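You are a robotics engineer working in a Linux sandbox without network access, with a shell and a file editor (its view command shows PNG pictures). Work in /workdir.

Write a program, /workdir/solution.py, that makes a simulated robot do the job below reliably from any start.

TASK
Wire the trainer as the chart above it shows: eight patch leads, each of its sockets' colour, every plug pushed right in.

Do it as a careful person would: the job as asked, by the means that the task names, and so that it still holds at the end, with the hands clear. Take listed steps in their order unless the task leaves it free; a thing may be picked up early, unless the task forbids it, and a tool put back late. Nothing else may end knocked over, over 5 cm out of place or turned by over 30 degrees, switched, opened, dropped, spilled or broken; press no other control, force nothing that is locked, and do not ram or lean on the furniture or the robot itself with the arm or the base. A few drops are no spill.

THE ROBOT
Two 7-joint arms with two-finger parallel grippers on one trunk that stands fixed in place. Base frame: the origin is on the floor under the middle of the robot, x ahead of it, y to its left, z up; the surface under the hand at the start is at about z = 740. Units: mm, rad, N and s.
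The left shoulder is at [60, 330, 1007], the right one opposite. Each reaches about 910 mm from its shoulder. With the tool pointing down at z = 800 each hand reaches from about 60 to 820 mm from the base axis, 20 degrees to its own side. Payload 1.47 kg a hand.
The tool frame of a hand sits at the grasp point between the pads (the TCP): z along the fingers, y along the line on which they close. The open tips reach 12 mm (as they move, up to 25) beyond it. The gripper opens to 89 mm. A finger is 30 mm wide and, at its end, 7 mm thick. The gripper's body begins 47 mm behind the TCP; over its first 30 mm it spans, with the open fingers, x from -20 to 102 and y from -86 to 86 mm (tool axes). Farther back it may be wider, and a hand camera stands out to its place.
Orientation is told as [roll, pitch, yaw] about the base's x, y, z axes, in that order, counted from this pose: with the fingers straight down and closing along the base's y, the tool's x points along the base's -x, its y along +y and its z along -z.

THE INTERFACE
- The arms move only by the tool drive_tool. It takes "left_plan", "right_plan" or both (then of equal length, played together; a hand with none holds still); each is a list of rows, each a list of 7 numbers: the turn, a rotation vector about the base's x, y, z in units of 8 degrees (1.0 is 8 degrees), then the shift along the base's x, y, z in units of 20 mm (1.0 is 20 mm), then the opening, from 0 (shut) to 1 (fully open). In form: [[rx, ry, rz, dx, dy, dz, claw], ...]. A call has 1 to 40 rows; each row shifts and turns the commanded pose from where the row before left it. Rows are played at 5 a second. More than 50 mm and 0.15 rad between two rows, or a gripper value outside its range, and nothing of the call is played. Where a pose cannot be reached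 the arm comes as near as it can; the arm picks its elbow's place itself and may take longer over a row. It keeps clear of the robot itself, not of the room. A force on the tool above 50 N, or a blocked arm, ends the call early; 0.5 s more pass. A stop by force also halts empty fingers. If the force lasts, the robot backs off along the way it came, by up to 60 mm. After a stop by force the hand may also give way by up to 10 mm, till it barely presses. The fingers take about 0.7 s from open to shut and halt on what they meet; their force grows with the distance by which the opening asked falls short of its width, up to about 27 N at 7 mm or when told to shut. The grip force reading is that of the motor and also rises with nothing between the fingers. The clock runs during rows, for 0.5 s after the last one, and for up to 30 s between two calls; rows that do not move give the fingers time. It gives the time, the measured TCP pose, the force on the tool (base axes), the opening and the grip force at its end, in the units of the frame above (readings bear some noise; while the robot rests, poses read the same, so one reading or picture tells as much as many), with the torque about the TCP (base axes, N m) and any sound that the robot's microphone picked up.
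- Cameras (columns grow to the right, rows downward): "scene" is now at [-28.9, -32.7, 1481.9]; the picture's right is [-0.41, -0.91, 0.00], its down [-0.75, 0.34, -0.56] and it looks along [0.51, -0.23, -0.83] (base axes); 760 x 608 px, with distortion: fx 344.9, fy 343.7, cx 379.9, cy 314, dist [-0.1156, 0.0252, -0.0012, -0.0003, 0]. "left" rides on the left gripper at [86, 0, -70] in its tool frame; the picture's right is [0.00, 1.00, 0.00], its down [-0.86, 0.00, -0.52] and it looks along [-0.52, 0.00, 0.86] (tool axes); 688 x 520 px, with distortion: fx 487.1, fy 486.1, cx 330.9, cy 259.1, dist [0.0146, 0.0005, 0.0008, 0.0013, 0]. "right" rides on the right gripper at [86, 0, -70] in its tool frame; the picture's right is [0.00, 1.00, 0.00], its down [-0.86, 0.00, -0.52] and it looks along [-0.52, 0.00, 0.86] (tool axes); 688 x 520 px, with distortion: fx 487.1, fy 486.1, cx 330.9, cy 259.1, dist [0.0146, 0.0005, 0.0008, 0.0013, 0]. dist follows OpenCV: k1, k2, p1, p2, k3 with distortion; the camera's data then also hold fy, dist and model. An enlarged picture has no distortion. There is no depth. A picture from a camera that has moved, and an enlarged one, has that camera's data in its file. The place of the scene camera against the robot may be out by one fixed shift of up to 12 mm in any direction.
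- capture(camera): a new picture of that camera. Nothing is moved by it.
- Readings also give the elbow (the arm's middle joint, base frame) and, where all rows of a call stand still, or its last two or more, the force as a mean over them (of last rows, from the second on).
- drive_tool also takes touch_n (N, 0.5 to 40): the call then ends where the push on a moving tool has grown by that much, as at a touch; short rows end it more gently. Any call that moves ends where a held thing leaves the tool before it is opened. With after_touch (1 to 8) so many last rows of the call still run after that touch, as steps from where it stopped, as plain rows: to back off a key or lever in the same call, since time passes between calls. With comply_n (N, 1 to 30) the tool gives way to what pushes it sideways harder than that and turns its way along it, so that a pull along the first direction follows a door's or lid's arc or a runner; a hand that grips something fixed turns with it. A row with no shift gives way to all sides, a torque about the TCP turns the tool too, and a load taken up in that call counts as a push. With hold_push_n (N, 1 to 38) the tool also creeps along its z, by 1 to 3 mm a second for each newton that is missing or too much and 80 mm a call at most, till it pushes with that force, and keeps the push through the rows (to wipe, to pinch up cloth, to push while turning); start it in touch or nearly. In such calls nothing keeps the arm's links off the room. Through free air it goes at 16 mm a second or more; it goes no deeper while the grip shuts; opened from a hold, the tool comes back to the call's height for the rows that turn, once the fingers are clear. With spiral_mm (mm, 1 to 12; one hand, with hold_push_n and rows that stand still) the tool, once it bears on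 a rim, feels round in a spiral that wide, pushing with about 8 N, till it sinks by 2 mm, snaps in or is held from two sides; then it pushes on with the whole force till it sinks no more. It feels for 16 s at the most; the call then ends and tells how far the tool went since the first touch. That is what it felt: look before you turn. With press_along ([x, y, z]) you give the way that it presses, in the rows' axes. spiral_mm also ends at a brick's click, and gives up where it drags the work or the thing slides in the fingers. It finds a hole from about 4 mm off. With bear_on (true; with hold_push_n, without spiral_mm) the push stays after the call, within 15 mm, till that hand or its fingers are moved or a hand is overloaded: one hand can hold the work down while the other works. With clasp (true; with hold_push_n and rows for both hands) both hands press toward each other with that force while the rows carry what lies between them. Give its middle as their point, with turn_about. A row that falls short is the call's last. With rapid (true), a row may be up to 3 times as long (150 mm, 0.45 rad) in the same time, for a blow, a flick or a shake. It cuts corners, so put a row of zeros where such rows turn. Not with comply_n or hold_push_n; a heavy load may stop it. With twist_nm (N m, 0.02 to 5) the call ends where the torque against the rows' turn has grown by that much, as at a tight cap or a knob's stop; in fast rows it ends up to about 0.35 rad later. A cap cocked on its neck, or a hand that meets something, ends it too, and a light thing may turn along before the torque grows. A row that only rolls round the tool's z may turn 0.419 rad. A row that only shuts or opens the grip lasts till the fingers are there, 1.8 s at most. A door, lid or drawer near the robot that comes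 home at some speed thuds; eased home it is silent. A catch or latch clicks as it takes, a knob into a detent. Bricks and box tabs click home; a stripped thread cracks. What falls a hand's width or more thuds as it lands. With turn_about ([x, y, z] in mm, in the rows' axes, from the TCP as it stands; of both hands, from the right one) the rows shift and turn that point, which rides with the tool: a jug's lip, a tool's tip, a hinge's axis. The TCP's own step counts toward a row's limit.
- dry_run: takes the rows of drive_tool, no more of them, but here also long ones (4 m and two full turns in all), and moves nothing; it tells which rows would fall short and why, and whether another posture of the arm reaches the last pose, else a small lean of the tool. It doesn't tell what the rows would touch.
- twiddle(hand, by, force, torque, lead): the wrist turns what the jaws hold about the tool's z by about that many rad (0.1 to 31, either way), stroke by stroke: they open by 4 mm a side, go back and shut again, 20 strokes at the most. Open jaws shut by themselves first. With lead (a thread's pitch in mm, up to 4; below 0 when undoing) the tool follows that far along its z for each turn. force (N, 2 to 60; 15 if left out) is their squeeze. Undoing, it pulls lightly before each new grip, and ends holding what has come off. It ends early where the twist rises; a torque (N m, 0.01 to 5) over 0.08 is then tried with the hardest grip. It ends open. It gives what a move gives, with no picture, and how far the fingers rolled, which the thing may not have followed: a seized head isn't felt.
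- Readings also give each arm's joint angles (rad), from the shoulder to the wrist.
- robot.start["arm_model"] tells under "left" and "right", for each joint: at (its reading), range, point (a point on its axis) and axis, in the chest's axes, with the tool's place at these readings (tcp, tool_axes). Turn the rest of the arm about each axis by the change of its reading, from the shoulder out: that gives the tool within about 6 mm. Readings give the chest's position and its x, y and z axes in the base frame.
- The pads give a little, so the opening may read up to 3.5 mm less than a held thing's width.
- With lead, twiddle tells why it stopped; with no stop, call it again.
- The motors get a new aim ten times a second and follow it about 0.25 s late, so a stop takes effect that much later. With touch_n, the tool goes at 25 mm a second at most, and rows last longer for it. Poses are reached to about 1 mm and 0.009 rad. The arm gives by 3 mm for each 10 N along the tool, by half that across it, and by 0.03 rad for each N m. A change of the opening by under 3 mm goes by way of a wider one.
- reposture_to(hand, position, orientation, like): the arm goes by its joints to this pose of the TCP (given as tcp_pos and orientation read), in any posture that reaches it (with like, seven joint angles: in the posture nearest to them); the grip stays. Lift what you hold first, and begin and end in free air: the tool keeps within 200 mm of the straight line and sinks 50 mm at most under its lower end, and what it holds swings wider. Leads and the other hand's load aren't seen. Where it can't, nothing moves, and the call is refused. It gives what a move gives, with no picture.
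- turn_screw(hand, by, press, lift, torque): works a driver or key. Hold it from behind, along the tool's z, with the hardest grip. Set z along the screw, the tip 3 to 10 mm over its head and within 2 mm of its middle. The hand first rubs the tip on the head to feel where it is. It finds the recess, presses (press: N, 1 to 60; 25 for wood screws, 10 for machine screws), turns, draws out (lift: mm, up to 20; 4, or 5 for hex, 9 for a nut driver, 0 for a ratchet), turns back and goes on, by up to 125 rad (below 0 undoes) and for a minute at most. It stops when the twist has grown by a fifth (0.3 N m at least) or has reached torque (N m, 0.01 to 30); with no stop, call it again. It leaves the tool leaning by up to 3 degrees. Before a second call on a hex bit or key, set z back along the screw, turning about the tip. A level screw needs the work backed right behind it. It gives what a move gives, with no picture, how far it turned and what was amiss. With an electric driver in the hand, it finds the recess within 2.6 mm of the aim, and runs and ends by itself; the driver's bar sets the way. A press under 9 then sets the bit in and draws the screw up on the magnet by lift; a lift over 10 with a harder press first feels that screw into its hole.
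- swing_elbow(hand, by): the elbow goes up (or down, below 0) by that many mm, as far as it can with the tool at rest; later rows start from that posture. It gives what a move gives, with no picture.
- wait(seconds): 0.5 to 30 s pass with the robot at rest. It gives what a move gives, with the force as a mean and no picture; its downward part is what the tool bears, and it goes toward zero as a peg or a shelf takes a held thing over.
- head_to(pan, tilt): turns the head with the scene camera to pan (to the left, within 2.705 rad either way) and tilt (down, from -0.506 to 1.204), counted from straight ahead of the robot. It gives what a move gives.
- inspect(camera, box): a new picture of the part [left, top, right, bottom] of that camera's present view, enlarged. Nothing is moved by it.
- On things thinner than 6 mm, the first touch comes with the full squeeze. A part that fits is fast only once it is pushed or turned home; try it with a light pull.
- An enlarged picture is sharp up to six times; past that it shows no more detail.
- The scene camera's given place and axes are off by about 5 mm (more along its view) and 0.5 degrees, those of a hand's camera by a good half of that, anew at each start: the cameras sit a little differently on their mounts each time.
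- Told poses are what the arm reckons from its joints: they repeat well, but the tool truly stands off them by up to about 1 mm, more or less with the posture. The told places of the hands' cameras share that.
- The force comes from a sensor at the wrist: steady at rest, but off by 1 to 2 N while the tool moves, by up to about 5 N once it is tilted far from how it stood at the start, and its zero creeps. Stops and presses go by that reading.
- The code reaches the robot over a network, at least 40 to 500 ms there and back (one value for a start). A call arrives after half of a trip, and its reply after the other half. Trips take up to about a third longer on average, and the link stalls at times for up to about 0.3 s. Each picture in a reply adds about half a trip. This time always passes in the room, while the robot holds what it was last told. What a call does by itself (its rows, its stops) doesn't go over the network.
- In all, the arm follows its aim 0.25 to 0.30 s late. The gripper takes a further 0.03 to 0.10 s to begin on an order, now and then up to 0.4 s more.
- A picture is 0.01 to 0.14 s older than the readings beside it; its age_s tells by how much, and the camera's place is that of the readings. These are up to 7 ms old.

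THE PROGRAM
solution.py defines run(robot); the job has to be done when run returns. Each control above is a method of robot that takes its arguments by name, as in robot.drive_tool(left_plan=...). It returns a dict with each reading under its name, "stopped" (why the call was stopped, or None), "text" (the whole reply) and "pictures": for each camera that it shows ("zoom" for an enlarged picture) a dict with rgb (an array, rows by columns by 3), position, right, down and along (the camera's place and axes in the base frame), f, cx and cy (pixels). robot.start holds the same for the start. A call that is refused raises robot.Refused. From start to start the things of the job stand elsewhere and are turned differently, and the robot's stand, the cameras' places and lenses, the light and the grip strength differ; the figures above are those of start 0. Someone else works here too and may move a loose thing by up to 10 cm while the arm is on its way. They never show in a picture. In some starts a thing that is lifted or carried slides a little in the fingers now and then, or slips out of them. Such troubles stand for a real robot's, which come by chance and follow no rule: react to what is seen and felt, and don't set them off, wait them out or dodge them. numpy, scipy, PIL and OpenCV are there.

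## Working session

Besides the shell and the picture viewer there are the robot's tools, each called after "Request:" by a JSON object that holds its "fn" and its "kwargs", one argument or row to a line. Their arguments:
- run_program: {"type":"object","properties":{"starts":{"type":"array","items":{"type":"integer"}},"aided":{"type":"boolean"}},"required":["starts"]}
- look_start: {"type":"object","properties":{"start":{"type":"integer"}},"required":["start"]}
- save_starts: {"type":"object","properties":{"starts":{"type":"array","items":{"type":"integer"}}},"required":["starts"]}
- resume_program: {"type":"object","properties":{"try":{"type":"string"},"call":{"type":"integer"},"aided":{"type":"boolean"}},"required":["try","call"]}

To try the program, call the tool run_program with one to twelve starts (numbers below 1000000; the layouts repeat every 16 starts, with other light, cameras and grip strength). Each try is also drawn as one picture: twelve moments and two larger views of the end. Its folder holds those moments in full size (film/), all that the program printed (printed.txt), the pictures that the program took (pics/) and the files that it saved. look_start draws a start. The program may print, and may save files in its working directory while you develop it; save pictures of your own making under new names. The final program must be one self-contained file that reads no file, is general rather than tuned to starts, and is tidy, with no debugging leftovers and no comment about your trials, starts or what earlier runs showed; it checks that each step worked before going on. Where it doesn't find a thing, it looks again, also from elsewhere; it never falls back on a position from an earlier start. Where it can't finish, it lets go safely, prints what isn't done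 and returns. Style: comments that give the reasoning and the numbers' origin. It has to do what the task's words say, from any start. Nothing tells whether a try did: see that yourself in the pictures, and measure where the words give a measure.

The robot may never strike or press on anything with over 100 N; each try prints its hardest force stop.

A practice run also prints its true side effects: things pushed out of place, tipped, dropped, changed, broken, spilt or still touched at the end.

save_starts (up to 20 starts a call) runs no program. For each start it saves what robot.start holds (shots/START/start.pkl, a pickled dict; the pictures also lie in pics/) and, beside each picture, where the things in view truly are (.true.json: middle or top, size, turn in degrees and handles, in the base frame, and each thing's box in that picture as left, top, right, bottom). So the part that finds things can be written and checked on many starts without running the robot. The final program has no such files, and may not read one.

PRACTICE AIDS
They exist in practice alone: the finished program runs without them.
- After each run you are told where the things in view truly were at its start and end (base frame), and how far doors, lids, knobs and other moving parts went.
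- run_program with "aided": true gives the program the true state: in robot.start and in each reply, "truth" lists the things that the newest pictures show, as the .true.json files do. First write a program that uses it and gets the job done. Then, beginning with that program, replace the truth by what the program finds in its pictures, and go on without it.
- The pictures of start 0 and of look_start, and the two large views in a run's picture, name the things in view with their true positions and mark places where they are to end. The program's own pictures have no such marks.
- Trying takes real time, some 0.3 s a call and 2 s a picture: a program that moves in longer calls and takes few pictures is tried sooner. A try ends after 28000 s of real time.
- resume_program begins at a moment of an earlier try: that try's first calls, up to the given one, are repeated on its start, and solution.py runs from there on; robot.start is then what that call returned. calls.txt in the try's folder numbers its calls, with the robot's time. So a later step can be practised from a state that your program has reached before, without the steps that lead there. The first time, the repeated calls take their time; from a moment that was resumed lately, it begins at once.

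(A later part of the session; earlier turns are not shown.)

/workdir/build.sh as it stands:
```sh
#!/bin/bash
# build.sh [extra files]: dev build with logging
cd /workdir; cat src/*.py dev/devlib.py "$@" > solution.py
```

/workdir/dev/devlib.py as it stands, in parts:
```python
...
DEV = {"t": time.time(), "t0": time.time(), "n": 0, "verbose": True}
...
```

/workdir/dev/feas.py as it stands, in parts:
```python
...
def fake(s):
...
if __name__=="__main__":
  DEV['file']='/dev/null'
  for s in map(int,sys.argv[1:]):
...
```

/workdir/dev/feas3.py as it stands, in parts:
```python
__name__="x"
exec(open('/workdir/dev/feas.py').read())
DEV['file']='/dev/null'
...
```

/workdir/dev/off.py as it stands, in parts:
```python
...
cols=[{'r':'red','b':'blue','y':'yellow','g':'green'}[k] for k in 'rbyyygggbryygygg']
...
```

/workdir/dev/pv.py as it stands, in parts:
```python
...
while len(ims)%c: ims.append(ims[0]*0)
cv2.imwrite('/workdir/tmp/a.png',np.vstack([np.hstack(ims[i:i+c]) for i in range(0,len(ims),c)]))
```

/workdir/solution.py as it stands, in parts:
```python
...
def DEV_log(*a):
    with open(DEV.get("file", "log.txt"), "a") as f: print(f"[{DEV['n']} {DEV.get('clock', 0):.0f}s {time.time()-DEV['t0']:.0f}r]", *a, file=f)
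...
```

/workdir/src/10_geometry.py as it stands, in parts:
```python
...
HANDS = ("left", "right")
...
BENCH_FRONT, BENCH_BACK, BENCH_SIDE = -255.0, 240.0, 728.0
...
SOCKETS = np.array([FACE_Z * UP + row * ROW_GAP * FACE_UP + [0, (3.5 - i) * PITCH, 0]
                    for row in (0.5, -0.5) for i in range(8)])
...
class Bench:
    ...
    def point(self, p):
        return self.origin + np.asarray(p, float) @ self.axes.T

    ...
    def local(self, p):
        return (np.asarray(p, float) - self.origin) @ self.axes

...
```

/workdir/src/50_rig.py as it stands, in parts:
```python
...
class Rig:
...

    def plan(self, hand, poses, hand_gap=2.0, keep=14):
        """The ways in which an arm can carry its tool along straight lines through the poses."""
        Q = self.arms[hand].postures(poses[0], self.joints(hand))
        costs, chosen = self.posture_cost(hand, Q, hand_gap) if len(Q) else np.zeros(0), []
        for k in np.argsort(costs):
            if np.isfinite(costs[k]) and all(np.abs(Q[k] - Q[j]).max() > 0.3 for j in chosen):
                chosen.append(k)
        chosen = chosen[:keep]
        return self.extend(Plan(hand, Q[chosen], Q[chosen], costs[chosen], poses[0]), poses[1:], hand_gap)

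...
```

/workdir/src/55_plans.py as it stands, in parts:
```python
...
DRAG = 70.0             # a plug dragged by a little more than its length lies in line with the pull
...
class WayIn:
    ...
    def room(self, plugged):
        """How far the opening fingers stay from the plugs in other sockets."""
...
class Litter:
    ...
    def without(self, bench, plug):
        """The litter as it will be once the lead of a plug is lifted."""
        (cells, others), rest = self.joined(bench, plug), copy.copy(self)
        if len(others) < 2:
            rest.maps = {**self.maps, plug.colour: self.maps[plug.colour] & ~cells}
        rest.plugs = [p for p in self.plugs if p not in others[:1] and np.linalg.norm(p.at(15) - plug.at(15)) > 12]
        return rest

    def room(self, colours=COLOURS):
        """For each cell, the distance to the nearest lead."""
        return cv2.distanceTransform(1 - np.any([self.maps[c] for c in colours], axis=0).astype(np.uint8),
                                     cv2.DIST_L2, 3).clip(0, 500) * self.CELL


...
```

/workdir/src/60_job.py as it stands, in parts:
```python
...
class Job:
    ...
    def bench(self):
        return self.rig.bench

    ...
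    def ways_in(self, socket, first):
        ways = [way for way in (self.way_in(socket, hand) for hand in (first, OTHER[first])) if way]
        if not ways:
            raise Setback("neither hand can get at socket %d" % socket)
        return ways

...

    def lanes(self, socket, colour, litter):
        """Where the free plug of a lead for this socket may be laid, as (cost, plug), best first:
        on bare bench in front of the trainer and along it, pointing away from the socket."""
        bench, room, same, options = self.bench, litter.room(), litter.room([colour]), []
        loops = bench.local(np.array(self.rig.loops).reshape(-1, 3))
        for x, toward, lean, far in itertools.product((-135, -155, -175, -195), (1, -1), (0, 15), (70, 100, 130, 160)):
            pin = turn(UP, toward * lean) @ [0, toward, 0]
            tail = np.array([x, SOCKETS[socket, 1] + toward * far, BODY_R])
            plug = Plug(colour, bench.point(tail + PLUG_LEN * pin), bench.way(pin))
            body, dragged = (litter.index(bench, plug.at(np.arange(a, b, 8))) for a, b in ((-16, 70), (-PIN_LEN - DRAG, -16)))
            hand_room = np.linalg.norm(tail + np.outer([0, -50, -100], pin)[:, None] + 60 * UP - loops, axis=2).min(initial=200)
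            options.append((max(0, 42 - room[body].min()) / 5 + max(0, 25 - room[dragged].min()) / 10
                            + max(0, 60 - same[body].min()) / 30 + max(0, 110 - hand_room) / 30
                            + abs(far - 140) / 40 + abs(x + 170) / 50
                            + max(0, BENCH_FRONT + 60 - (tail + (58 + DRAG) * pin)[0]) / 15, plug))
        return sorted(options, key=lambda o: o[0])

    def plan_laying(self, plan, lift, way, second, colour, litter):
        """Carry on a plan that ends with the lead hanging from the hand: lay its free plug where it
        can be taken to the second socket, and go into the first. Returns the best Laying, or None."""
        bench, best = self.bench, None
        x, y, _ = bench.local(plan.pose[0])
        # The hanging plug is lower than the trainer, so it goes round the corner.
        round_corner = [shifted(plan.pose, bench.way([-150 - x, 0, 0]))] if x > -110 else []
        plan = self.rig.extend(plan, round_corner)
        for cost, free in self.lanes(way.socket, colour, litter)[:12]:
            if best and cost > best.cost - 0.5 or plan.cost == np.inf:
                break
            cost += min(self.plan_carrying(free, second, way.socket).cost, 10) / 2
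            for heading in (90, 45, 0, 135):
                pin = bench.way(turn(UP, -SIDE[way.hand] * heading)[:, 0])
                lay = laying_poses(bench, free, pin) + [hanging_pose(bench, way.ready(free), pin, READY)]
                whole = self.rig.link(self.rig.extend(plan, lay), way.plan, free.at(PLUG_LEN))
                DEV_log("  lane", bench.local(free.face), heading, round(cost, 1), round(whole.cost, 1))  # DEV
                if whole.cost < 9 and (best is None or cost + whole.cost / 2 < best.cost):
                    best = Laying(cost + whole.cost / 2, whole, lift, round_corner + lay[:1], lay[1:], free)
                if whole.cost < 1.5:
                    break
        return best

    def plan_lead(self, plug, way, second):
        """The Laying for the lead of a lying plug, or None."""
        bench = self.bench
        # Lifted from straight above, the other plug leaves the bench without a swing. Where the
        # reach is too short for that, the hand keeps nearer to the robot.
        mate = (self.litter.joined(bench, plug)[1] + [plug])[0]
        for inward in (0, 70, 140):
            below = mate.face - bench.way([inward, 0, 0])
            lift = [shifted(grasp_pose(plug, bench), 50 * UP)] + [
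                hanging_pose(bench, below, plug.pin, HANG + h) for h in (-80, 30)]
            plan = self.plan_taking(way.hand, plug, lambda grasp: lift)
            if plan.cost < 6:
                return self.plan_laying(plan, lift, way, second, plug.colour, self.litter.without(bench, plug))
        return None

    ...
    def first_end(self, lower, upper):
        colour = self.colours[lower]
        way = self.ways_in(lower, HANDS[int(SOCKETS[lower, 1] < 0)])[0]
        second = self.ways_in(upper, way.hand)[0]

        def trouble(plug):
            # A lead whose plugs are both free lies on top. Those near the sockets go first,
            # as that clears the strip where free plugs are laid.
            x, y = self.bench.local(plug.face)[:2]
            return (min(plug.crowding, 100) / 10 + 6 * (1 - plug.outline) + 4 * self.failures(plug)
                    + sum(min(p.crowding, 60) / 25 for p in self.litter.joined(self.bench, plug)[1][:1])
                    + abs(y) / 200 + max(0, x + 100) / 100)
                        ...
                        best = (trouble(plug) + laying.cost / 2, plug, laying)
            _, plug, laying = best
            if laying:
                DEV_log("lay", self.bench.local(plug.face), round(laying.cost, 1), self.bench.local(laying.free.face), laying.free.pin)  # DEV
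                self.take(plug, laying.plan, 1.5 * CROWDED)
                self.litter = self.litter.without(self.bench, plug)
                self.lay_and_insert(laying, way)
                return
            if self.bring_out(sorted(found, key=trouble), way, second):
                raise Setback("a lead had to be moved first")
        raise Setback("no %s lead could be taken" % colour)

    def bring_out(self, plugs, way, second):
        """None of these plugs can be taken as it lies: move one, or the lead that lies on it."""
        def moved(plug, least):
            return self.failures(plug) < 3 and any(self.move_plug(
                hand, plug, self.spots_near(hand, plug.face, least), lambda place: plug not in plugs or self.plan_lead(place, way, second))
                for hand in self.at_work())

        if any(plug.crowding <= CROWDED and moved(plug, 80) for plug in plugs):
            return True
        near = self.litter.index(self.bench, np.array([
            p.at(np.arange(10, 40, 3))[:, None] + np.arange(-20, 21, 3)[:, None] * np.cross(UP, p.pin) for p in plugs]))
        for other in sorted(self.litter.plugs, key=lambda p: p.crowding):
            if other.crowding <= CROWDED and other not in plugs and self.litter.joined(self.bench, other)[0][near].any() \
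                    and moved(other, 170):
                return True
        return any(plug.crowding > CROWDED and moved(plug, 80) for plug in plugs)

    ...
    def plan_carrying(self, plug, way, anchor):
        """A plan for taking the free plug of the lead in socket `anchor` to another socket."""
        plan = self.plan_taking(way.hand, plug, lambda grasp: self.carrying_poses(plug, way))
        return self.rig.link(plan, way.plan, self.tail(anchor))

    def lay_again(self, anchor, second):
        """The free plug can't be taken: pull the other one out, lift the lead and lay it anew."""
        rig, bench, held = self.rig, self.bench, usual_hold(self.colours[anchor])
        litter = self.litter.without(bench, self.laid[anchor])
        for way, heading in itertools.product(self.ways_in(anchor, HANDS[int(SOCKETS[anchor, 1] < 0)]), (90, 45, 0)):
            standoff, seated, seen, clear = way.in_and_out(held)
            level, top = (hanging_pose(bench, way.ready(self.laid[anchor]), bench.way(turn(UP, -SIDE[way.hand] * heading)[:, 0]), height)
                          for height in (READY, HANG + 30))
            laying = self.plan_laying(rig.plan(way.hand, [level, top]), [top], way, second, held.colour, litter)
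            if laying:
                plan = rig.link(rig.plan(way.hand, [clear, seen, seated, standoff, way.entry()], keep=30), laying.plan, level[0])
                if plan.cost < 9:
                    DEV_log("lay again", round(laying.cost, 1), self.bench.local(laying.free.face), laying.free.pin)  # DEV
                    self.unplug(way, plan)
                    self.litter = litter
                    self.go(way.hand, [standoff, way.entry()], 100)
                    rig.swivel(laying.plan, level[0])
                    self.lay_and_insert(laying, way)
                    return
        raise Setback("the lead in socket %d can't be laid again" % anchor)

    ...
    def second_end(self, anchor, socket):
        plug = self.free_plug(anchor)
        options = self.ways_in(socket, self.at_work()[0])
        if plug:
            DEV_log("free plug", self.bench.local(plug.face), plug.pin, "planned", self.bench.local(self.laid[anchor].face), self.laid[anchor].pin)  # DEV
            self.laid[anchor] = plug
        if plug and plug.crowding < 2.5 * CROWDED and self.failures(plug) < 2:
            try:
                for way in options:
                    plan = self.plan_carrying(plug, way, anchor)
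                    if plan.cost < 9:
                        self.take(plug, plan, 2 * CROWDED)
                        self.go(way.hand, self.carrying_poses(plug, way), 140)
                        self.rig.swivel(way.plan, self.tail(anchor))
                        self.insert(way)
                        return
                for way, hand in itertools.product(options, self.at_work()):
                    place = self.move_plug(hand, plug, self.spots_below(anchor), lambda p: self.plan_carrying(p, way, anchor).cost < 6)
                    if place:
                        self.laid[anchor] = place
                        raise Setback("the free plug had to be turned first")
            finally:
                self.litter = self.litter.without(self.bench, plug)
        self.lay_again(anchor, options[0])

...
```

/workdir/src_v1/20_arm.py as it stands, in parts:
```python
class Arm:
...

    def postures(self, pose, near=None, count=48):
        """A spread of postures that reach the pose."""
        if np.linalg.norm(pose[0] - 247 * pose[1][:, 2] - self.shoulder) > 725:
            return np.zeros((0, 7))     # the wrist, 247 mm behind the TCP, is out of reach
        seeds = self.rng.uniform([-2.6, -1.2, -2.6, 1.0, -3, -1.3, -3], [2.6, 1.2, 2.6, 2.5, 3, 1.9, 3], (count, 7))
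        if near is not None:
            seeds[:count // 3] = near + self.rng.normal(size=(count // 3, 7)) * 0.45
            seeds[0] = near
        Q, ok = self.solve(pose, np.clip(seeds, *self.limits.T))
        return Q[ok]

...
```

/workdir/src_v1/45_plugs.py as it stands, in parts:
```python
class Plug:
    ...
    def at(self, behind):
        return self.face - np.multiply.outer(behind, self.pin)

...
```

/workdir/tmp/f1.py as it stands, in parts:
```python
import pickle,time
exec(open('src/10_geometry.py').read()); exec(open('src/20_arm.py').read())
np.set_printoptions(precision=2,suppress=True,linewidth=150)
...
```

```bash
cd /workdir && python - <<'E'
def sub(f,a,b):
    s=open(f).read(); assert s.count(a)==1,(f,a,s.count(a)); open(f,'w').write(s.replace(a,b))
f='src/60_job.py'
sub(f,'''        bench, room, same, options = self.bench, litter.room(), litter.room([colour]), []''','''        bench, room, same, options = self.bench, litter.room(), litter.room([colour]), {}''')
sub(f,'''            options.append((max(0, 42 - room[body].min()) / 5 + max(0, 25 - room[dragged].min()) / 10
                            + max(0, 60 - same[body].min()) / 30 + max(0, 110 - hand_room) / 30
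                            + abs(far - 140) / 40 + abs(x + 170) / 50
                            + max(0, BENCH_FRONT + 60 - (tail + (58 + DRAG) * pin)[0]) / 15, plug))
        return sorted(options, key=lambda o: o[0])
''','''            cost = (max(0, 42 - room[body].min()) / 5 + max(0, 25 - room[dragged].min()) / 10
                    + max(0, 60 - same[body].min()) / 30 + max(0, 110 - hand_room) / 30
                    + abs(far - 140) / 40 + abs(x + 170) / 50
                    + max(0, BENCH_FRONT + 60 - (tail + (58 + DRAG) * pin)[0]) / 15)
            options.setdefault((toward, far, x < -165), []).append((cost, plug))
        # Of lanes that are much the same to the arm, only the best is kept.
        return sorted((min(alike, key=lambda o: o[0]) for alike in options.values()), key=lambda o: o[0])
''')
sub(f,'colour, litter)[:12]:','colour, litter):')
sub('src/20_arm.py','count=48','count=72')
sub('src/50_rig.py','hand_gap=2.0, keep=14','hand_gap=2.0, keep=20')
E
export OMP_NUM_THREADS=1 OPENBLAS_NUM_THREADS=1; (python dev/feas.py 0 1 2 3 4 5 6 7 > tmp/f1.txt 2>&1 &) ; python dev/feas.py 8 9 10 11 12 13 14 15 > tmp/f2.txt 2>&1; sleep 30; cat tmp/f1.txt tmp/f2.txt | sed 's/([^)]*)h[-0-9]*//g'
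```

```text
0 12:6.3/1.7 2s | 13:4.0/0.2 1s | 14:1.8/0.9 1s | 15:1.2/0.4 1s | 11:6.1/1.1 3s | 10:7.7/1.6 2s | 9:1.5/2.1 1s | 8:NONE[145. 182.] 0s
1 12:1.7/1.4 0s | 13:3.5/2.2 2s | 14:1.8/2.6 1s | 15:1.8/2.6 1s | 11:3.7/1.7 2s | 10:5.1/1.2 2s | 9:1.3/1.7 1s | 8:NONE[101. 241.] 0s
2 12:7.4/3.6 2s | 13:6.0/0.7 3s | 14:6.1/1.5 3s | 15:NONE[ 117. -215.] 0s | 11:1.5/0.1 1s | 10:2.1/0.3 2s | 9:1.5/0.1 1s | 8:1.2/0.8 1s
3 12:1.8/0.6 1s | 13:1.6/1.3 1s | 14:1.0/0.5 1s | 15:NONE[  90. -205.] 0s | 11:6.5/1.8 2s | 10:6.3/0.8 2s | 9:0.8/0.7 1s | 8:NONE[ 81. 268.] 0s
4 12:10.7/0.5 3s | 13:8.5/0.8 2s | 14:1.2/1.5 1s | 15:1.0/1.0 1s | 11:1.5/1.2 1s | 10:1.1/1.3 1s | 9:0.7/0.4 1s | 8:1.0/1.0 1s
5 12:3.7/1.9 1s | 13:7.0/1.6 2s | 14:1.2/1.5 1s | 15:NONE[ 107. -256.] 1s | 11:7.6/4.0 3s | 10:3.0/2.1 4s | 9:2.7/4.3 5s | 8:1.7/1.5 2s
6 12:2.7/2.6 1s | 13:1.6/1.7 2s | 14:2.1/2.0 3s | 15:2.2/2.2 2s | 11:4.4/3.9 4s | 10:2.3/2.3 2s | 9:1.5/2.0 3s | 8:2.9/4.9 4s
7 12:9.9/0.8 2s | 13:3.1/1.4 0s | 14:1.2/1.3 0s | 15:NONE[ 168. -243.] 1s | 11:2.9/2.5 2s | 10:1.8/0.5 1s | 9:1.7/1.3 1s | 8:2.0/1.2 1s
8 12:1.1/1.2 1s | 13:1.4/0.9 1s | 14:1.0/0.9 0s | 15:0.9/0.6 0s | 11:3.5/0.6 2s | 10:2.3/0.7 1s | 9:0.9/1.1 0s | 8:0.6/0.5 0s
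9 12:6.3/1.9 2s | 13:6.3/1.9 1s | 14:0.6/0.4 1s | 15:NONE[  97. -264.] 0s | 11:0.8/0.7 0s | 10:1.1/0.9 1s | 9:1.2/1.4 1s | 8:1.6/2.3 1s
10 12:1.2/0.7 1s | 13:5.9/0.7 4s | 14:1.2/1.3 1s | 15:NONE[ 103. -241.] 0s | 11:0.9/0.5 1s | 10:1.1/0.9 1s | 9:1.1/1.4 1s | 8:NONE[ 65. 271.] 0s
11 12:5.7/2.0 2s | 13:4.6/1.0 3s | 14:1.4/1.5 2s | 15:1.1/0.7 1s | 11:1.2/0.7 1s | 10:1.2/0.4 1s | 9:1.1/1.1 2s | 8:1.0/0.5 1s
12 12:8.5/0.9 3s | 13:8.1/1.4 3s | 14:7.8/3.0 3s | 15:0.8/0.5 1s | 11:1.1/1.0 2s | 10:1.2/0.6 2s | 9:1.2/1.2 2s | 8:NONE[187. 221.] 1s
13 12:6.9/1.5 2s | 13:8.9/0.7 2s | 14:1.6/0.7 2s | 15:NONE[ 175. -248.] 0s | 11:1.7/1.0 1s | 10:1.1/0.6 1s | 9:0.9/0.7 1s | 8:0.9/0.8 0s
14 12:3.0/2.1 3s | 13:3.5/1.0 2s | 14:3.4/2.8 7s | 15:2.8/1.1 3s | 11:5.1/1.9 2s | 10:4.4/5.1 2s | 9:3.5/6.2 2s | 8:NONE[112. 278.] 6s
15 12:3.3/0.9 1s | 13:4.5/0.5 2s | 14:0.9/0.5 1s | 15:1.6/0.6 2s | 11:4.9/0.6 2s | 10:1.4/0.5 1s | 9:0.9/0.8 1s | 8:NONE[152. 249.] 0s
```

```bash
cd /workdir && cat > dev/lanes.py <<'E'
__name__="x"
exec(open('/workdir/dev/feas.py').read())
DEV['file']='/dev/null'
ims=[]
C={'red':(0,0,255),'green':(0,160,0),'yellow':(0,200,220),'blue':(255,0,0)}
for s in map(int,sys.argv[1:]):
    job=fake(s); b=job.bench
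    P2=lambda p:(int(450-b.local(p)[1]),int(200-b.local(p)[0]))
    im=np.full((460,900,3),255,np.uint8); cv2.rectangle(im,(450-184,80),(450+184,268),(128,128,128),1); cv2.line(im,(0,455),(900,455),(0,0,0))
    for c,m in job.litter.maps.items():
        for q in job.litter.cells[m]: cv2.circle(im,P2(b.point(q)),1,C[c])
    for p in job.litter.plugs: cv2.line(im,P2(p.at(5)),P2(p.at(28)),C[p.colour],12)
    for n,(upper,lower) in enumerate(((7,12),(3,13),(5,14),(6,15),(2,11),(4,10))):
        hand=HANDS[lower>11]
        way=job.ways_in(lower,hand)[0]; second=job.ways_in(upper,way.hand)[0]
        c=sorted([p for p in job.litter.plugs if p.colour==cols[lower] and (job.bench.local(p.face)[1]>0)==(hand=="left")],key=lambda p:abs(job.bench.local(p.face)[1])/200+max(0,job.bench.local(p.face)[0]+100)/100)
        p=c[0]; r=job.plan_lead(p,way,second) if n in (0,1,4) else None
        job.litter=job.litter.without(job.bench,p); cv2.putText(im,str(lower),P2(p.at(-25)),0,0.45,(0,0,0),1)
        if r: cv2.line(im,P2(r.free.at(0)),P2(r.free.at(42)),(255,0,255),3); cv2.putText(im,f"{lower}:{r.cost:.1f}",P2(r.free.at(0)),0,0.45,(255,0,255),1)
        job.plugged|={upper,lower}; job.rig.loops.append(job.bench.point((SOCKETS[upper] + SOCKETS[lower]) / 2 + [-85, 0, 25]))
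    cv2.putText(im,str(s),(10,130),0,1,(0,0,0),2); ims.append(im[100:,50:850])
cv2.imwrite('/workdir/tmp/a.png',np.vstack([np.hstack(ims[i:i+2]) for i in range(0,len(ims),2)]))
E
python dev/lanes.py 4 7 12 13 2 5
```

```text
(no output)
```

View /workdir/tmp/a.png

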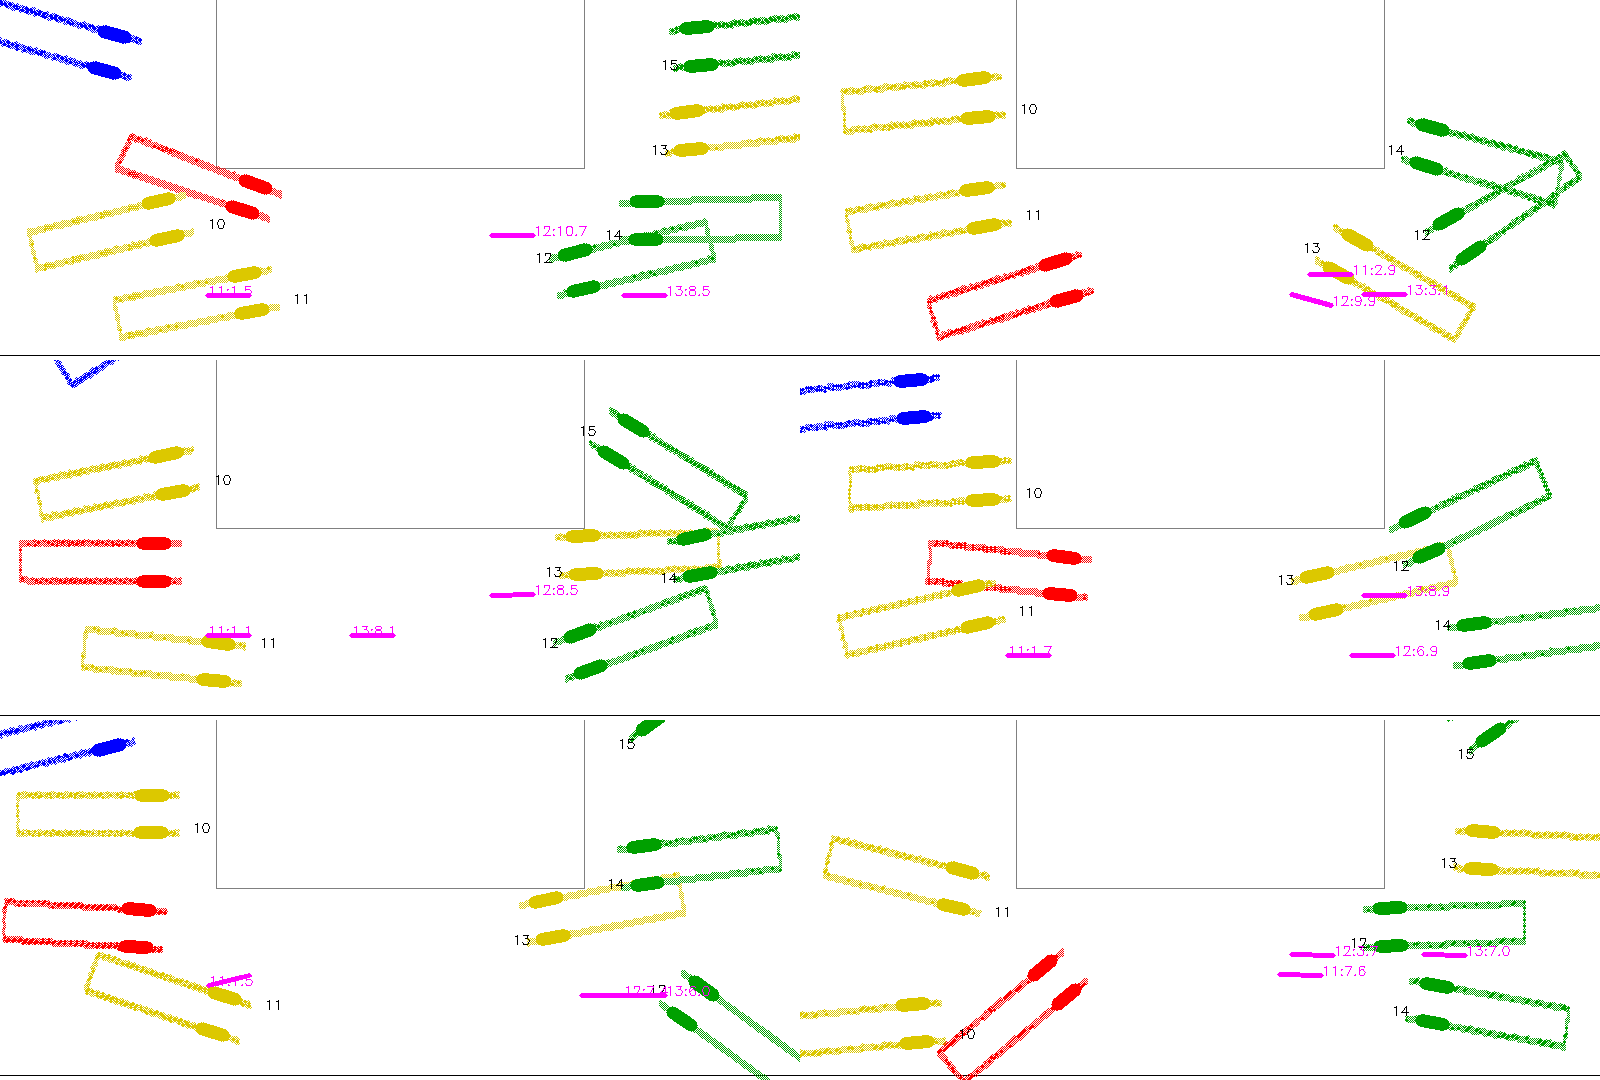

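```bash
cd /workdir && python - <<'E'
def sub(f,a,b,n=1):
    s=open(f).read(); assert s.count(a)==n,(f,a,s.count(a)); open(f,'w').write(s.replace(a,b))
f='src/60_job.py'
sub(f,'''            cost += min(self.plan_carrying(free, second, way.socket).cost, 10) / 2
''','''            cost += min(8, *(self.plan_carrying(free, second, way.socket).cost + (second.hand != way.hand) for second in seconds)) / 3
''')
s=open(f).read()
s=s.replace('way, second, colour, litter','way, seconds, colour, litter').replace('plug, way, second)','plug, way, seconds)').replace('way, second, plug.colour','way, seconds, plug.colour')
s=s.replace('second = self.ways_in(upper, way.hand)[0]','seconds = self.ways_in(upper, way.hand)').replace('key=trouble), way, second)','key=trouble), way, seconds)').replace('plugs, way, second)','plugs, way, seconds)').replace('place, way, second)','place, way, seconds)')
s=s.replace('anchor, second):','anchor, seconds):').replace('way, second, held.colour','way, seconds, held.colour').replace('self.lay_again(anchor, options[0])','self.lay_again(anchor, options)')
s=s.replace('max(0, 25 - room[dragged].min()) / 10','max(0, 20 - room[dragged].min()) / 12')
s=s.replace('''                DEV_log("  lane", bench.local(free.face), heading, round(cost, 1), round(whole.cost, 1))  # DEV\n''','')
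open(f,'w').write(s)
for g in ('dev/feas.py','dev/lanes.py'):
    t=open(g).read().replace('job.ways_in(upper,way.hand)[0]','job.ways_in(upper,way.hand)'); open(g,'w').write(t)
E
grep -n "second\b" src/60_job.py; python dev/lanes.py 4 7 12 13 2 5; echo 'DEV["truth"]=True' > dev/e10.py; ./build.sh dev/e10.py; python -c "import ast;ast.parse(open('solution.py').read())"
```

```text
407:        can be taken to the second socket, and go into the first. Returns the best Laying, or None."""
416:            cost += min(8, *(self.plan_carrying(free, second, way.socket).cost + (second.hand != way.hand) for second in seconds)) / 3
513:    # ---- a lead's second end ----
```

View /workdir/tmp/a.png

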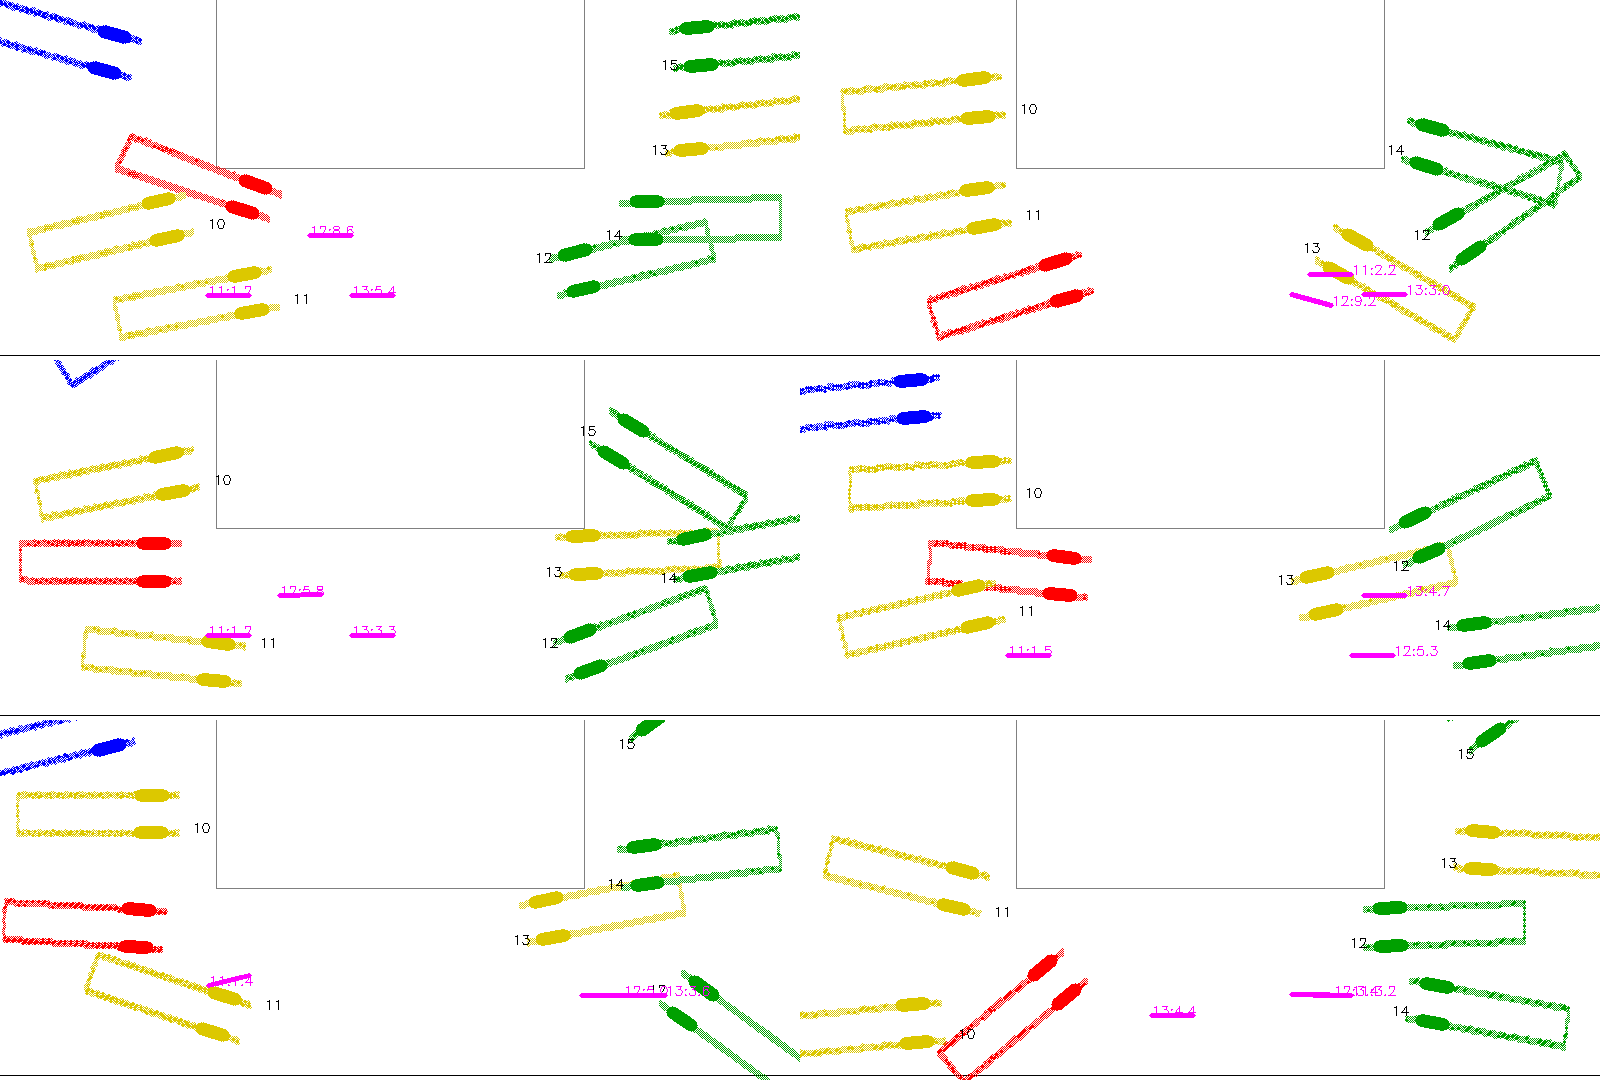

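```bash
cd /workdir && wc -l src/*.py && ls dev
```

```text
  114 src/10_geometry.py
  137 src/20_arm.py
  143 src/30_camera.py
  141 src/40_trainer.py
  171 src/45_plugs.py
  273 src/50_rig.py
  186 src/55_plans.py
  660 src/60_job.py
 1825 total
base0.py
devlib.py
e1.py
e10.py
e2.py
e3.py
e4.py
e5.py
e6.py
e7.py
e8.py
e9.py
feas.py
feas2.py
feas3.py
ins.py
kin0.py
lanes.py
mt.py
off.py
pv.py
sum.sh
```

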